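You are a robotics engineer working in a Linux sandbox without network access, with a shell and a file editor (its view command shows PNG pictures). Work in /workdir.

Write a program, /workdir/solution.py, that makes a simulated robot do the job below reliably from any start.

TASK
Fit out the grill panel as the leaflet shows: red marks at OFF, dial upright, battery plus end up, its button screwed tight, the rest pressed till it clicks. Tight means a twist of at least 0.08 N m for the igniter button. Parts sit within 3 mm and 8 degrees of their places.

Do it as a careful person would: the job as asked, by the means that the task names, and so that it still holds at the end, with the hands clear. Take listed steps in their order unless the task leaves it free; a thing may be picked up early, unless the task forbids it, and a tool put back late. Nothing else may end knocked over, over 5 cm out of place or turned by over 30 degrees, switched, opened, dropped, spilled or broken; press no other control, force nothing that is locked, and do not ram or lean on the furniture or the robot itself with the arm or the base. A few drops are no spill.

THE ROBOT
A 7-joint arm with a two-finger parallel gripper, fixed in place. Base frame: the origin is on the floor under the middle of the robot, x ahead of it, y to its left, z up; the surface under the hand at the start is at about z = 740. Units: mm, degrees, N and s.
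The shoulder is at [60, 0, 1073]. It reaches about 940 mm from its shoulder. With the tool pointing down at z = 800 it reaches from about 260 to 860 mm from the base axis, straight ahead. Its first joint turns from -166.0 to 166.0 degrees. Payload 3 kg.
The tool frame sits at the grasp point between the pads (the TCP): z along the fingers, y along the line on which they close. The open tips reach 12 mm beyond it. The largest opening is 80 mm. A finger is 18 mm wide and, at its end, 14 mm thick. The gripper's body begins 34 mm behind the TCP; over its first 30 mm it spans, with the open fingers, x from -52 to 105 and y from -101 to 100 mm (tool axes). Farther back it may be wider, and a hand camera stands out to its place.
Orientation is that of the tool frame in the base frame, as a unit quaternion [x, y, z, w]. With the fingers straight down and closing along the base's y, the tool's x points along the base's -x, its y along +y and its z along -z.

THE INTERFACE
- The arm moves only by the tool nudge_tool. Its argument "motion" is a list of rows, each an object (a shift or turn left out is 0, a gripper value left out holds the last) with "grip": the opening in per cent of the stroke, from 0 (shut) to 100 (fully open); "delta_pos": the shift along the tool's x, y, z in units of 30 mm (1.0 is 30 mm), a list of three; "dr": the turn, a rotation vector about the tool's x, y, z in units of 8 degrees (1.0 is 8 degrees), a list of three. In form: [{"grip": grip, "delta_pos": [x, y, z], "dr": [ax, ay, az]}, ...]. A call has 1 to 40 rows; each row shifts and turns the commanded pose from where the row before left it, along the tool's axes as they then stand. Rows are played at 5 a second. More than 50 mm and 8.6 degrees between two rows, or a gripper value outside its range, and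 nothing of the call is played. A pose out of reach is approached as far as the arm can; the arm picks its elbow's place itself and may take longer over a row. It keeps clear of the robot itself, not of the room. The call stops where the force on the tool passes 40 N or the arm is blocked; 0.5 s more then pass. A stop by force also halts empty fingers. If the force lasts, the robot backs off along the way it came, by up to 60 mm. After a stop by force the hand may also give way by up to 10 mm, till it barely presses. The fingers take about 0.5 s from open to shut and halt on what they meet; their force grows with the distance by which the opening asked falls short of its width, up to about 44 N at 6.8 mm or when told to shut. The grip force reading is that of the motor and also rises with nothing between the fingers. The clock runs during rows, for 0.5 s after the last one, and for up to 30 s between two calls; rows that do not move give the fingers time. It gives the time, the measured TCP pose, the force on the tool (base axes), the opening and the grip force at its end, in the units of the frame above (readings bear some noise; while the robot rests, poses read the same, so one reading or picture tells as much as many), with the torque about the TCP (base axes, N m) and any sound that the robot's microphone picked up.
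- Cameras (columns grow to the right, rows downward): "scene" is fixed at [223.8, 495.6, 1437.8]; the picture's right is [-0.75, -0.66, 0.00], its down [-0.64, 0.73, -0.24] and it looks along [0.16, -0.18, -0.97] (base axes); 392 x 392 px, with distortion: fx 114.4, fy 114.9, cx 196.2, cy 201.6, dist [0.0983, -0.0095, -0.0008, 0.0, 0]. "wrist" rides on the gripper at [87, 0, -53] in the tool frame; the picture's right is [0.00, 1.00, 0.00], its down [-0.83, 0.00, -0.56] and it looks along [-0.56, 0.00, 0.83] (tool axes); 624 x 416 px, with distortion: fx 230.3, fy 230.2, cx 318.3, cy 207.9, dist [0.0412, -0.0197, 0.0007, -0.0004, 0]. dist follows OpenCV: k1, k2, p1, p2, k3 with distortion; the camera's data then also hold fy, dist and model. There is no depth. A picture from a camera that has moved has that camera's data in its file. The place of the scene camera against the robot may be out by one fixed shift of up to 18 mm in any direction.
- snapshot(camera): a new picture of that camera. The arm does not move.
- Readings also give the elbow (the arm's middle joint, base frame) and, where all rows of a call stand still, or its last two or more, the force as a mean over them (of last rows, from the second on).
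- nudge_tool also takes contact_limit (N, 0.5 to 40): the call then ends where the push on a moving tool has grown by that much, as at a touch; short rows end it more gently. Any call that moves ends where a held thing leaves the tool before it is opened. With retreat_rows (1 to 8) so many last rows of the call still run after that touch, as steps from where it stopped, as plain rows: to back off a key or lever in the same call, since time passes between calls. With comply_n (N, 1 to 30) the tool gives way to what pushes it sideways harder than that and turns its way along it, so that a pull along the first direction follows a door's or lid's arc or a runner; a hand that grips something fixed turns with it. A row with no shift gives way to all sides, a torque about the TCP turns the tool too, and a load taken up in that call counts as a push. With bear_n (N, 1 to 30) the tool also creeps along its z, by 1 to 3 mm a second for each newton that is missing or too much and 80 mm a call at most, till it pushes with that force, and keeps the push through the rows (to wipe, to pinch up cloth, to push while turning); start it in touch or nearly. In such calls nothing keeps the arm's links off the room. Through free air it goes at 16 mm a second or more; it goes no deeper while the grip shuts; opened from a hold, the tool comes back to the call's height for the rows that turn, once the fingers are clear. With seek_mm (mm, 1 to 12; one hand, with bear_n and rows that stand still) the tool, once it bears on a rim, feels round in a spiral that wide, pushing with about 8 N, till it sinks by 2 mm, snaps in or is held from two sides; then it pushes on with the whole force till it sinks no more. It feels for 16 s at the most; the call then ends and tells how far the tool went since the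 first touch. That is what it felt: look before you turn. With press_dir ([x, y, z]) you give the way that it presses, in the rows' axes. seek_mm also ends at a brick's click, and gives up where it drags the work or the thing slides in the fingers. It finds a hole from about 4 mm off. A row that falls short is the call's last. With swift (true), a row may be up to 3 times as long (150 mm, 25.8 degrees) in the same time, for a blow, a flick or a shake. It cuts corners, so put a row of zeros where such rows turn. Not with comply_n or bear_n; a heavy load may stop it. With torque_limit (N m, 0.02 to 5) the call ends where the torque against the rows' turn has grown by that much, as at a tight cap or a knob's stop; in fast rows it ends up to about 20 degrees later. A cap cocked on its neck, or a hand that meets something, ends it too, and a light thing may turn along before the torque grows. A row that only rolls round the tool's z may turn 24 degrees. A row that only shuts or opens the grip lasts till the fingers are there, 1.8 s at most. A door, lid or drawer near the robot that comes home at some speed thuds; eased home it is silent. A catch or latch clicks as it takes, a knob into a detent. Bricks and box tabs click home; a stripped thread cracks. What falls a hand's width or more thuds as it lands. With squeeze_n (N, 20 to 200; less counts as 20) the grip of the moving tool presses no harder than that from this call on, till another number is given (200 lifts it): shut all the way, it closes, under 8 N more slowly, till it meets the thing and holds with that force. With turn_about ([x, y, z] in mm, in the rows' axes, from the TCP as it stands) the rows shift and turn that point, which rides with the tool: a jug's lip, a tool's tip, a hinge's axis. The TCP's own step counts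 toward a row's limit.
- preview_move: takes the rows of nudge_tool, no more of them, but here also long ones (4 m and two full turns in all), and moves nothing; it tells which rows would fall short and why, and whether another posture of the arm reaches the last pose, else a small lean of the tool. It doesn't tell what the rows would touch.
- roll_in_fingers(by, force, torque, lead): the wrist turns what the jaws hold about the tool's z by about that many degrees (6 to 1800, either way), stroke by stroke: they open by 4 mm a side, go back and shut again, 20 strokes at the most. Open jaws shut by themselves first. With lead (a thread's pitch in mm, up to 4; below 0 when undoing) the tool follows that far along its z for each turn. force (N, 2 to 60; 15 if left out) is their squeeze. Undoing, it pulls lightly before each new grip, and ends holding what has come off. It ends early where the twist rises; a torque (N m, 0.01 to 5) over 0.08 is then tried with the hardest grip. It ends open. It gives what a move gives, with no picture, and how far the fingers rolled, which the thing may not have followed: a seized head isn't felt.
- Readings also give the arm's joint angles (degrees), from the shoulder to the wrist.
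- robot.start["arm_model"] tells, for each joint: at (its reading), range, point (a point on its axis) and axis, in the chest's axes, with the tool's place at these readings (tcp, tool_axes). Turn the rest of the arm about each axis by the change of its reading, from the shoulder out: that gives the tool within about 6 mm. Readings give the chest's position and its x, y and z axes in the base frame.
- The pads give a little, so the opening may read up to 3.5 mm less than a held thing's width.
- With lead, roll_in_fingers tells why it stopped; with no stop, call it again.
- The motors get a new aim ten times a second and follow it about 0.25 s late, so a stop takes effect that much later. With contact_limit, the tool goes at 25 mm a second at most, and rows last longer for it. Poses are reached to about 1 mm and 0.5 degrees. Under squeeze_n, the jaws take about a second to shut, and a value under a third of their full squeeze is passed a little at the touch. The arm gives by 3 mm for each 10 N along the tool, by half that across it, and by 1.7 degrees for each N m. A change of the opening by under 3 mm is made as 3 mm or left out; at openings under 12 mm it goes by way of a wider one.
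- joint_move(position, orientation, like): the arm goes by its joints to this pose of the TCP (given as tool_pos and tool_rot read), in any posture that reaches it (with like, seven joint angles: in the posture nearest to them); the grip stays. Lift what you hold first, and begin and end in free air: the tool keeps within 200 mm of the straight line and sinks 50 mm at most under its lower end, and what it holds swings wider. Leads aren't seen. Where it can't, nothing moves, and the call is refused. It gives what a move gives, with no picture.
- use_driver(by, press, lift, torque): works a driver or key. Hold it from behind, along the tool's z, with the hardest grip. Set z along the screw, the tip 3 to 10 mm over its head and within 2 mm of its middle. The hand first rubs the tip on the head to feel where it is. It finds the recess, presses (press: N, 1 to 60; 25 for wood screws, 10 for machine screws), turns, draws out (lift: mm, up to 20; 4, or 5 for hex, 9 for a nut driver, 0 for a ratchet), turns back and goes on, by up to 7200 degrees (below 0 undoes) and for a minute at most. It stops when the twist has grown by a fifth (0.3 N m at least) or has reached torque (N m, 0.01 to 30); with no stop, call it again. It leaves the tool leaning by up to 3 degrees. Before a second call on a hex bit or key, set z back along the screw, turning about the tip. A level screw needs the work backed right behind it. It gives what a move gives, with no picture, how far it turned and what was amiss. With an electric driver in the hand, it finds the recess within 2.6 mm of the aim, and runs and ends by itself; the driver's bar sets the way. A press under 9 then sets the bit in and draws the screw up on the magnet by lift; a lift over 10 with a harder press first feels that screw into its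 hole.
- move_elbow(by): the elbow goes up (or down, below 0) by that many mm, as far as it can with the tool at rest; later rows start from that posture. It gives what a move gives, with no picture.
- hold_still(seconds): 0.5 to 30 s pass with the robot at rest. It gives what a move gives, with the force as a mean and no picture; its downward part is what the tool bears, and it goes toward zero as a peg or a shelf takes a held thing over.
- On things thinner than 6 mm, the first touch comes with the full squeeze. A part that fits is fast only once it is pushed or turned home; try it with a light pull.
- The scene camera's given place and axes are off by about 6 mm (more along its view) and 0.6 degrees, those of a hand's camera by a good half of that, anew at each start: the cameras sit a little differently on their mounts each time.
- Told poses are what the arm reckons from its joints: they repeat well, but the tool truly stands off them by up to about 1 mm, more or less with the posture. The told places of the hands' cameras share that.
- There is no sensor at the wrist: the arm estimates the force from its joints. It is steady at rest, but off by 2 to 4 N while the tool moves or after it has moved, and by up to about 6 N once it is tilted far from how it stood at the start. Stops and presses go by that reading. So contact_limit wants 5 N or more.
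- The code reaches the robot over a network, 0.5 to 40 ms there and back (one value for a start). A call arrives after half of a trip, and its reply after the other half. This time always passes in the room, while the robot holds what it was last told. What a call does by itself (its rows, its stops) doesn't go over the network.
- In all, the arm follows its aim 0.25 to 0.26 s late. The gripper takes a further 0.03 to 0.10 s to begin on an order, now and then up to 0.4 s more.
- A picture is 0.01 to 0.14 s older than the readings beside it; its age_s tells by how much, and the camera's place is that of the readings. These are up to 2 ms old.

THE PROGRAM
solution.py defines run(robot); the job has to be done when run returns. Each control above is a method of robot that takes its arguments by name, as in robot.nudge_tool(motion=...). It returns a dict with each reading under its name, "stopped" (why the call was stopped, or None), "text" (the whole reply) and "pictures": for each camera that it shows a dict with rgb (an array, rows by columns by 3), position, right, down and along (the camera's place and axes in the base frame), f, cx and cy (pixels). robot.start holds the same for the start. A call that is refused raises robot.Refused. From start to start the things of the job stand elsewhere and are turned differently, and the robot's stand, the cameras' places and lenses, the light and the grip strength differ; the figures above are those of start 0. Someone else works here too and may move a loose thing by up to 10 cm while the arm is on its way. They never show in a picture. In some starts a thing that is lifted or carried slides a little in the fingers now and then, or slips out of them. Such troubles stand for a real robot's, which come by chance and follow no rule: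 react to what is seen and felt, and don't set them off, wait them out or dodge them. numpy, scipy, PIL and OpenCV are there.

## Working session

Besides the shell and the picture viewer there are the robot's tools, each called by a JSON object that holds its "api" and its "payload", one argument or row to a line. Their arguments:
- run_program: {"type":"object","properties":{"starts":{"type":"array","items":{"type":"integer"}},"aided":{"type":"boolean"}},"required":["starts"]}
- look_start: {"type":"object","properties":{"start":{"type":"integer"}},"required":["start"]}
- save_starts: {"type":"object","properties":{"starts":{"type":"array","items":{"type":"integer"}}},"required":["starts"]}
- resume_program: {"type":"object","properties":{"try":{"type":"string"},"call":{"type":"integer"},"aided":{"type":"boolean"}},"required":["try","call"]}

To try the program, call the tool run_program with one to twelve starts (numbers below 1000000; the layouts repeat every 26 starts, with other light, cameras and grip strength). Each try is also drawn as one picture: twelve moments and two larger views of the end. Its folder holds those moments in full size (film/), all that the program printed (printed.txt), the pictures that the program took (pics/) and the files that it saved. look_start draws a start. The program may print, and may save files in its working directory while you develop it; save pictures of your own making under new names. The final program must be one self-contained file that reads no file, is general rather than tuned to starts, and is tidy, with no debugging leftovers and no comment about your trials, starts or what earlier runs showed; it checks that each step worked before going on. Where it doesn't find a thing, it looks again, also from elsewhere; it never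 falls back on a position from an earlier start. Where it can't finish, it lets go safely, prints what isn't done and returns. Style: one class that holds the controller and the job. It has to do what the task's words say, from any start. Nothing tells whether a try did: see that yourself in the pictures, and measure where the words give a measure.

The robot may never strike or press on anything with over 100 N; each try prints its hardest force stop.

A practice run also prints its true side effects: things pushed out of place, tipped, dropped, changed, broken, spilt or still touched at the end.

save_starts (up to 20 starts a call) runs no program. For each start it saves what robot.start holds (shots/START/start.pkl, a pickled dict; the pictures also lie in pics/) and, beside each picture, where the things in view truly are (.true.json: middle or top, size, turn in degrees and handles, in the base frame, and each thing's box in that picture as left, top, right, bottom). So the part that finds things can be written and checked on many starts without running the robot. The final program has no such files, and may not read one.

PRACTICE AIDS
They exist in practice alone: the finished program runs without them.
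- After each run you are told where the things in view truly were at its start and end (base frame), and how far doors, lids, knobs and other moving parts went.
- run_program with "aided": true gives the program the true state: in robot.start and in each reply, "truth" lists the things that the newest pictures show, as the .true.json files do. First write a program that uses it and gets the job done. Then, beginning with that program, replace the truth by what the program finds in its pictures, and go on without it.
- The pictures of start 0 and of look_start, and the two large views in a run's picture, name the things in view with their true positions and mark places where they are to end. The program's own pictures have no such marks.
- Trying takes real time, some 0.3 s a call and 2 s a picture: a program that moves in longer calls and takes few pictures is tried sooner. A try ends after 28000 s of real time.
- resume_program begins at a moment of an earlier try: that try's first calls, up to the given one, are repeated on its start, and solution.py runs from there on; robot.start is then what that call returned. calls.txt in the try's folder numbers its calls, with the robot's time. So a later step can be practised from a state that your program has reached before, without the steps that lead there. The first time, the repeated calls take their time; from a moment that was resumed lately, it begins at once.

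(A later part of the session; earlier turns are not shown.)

View /tmp/a.png

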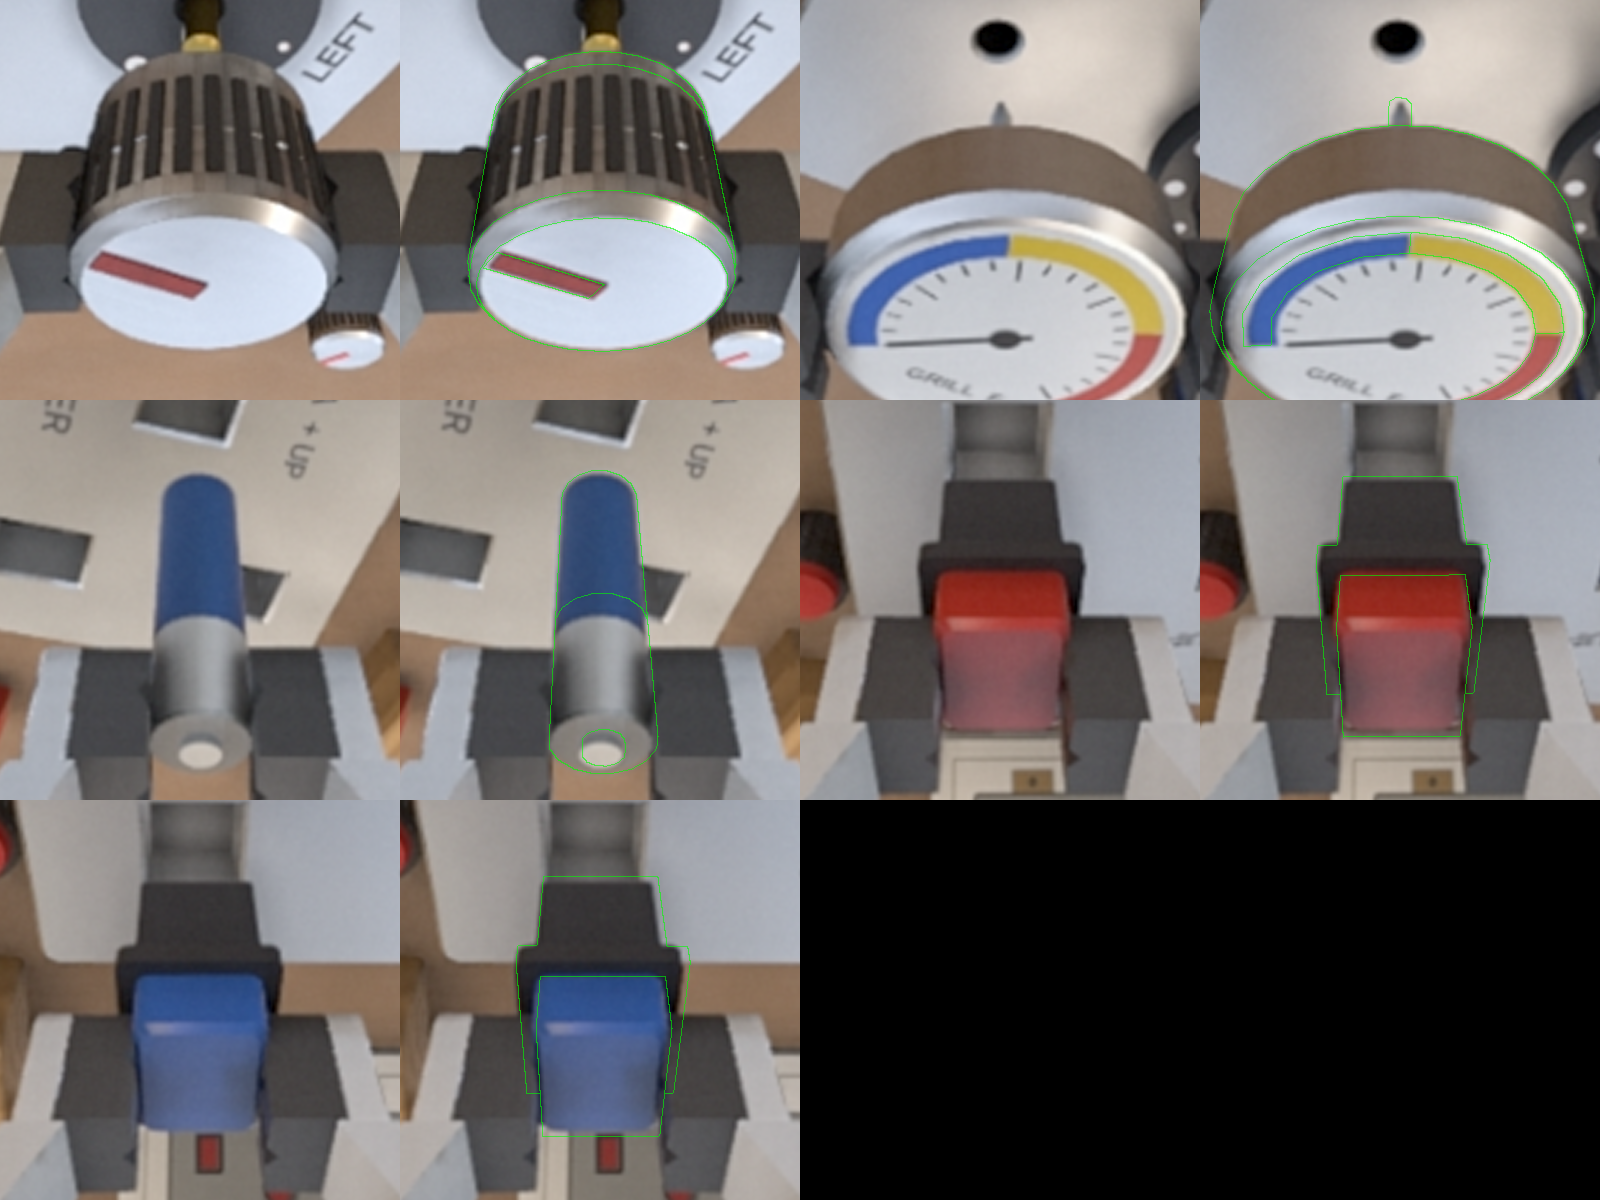

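```bash
cd /workdir && grep -h -i "roll" runs/02[2-6]*/printed.txt | cut -c1-420 | head -12; grep -h roll runs/026*/calls.txt | head -3 | cut -c1-300; cat dev/x2.py; sed -n '/def run/,$p' runs/026*/solution.py | tail -22
```

```text
roll off [-0.09 -0.73  9.5 ] [-0.52 -0.01 90.48] F [-0.6  0.3 -0.9] T [-0.04 -0.16  0.03] w 42.0 fingers rolled: 360.0 | strokes: 4
s rolled: 360.0
roll off [-0.17 -0.32  7.7 ] [-0.07 -0.1  90.71] F [0.7 0.5 0.5] T [ 0.05  0.02 -0.08] w 42.0 fingers rolled: 360.0 | strokes: 4
s rolled: 360.0
roll off [ 0.24 -0.62  6.1 ] [-0.13  0.11 47.82] F [2.3 1.7 0. ] T [-0.06  0.1  -0.12] w 42.2 fingers rolled: 256.0 | strokes: 4 | stopped: the twist at the wrist rose to the torque asked for
s rolled: 256.0
roll off [ 0.55 -0.51 10.9 ] [ -0.25   0.18 -30.19] F [ 0.4  0.8 -0.5] T [-0.08 -0.04  0.04] w 42.5 fingers rolled: 90.0 | strokes: 2
roll off [ 0.68 -1.02 10.6 ] [ -0.35   0.06 -59.96] F [1.6 0.7 1.4] T [ 0.11  0.13 -0.12] w 42.5 fingers rolled: 90.0 | strokes: 2
roll off [ 0.09 -0.37  8.9 ] [ -0.35   0.4  -60.43] F [1.5 0.7 0.3] T [ 0.07  0.1  -0.1 ] w 42.2 fingers rolled: 360.0 | strokes: 3
roll off [ 0.09 -0.42  6.5 ] [  0.08   0.65 -60.54] F [1.  1.6 0.5] T [-0.06  0.09 -0.08] w 42.2 fingers rolled: 360.0 | strokes: 3
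roll off [ 0.52 -0.44  5.4 ] [-0.07  0.37  4.05] F [ 2.  -0.1 -1. ] T [0.19 0.07 0.05] w 42.2 fingers rolled: 135.0 | strokes: 3 | stopped: the twist at the wrist rose to the torque asked for
roll0.12 off [ 0.42 -0.6   5.6 ] [-0.23  0.37  0.88] F [2.2 1.2 0.3] T [ 0.08  0.22 -0.03] w 42.2 fingers rolled: 2.0 | strokes: 2 | stopped: the twist at the wrist rose to the torque asked for
141 258.1 s roll_in_fingers
143 271.3 s roll_in_fingers
145 298.3 s roll_in_fingers
def run(robot):
    F=GrillPanelFitter(robot); F.find_panel(); F.survey(); print([(t.kind,t.tilt) for t in F.things]); checkpoint(F,'surveyed')
    for kind,seats,h in (('thermometer',[F.panel@shift(DIAL_HOLE,0,-33)],45),('housing',[F.panel@shift(IGNITER_HOLE,0,-36)@turn(z=a) for a in (0,90,180,270)],48)):
        plan=take(F,kind,seats); hover(F,plan,h); seat=plan.goal; checkpoint(F,'hover_'+kind)
        F.glide(shift(0,0,-5)@seat@inv(F.held.pose),3,contact_limit=6); state(F,'touch',seat)
        for n in (5,10,15,20,25,30):
            F.call('nudge_tool',motion=[{}]*8,bear_n=n); state(F,f'bear{n}',seat)
        F.look()
        th=F.let_go(plan.place.opening); F.fitted.append(th); F.look(); truth_err(F,th); checkpoint(F,'done_'+kind)
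def run(robot):
    F=restore(robot,'/workdir/runs/022_start32/touch_button.ck'); seat=F.panel@shift(IGNITER_HOLE,0,0)
    for tq in (0.12,0.16,0.2,0.3,0.45,0.7):
        F.call('roll_in_fingers',by=40,force=20,torque=tq,lead=2); state(F,f'roll{tq}',seat)
        F.look(); hz(F)
```

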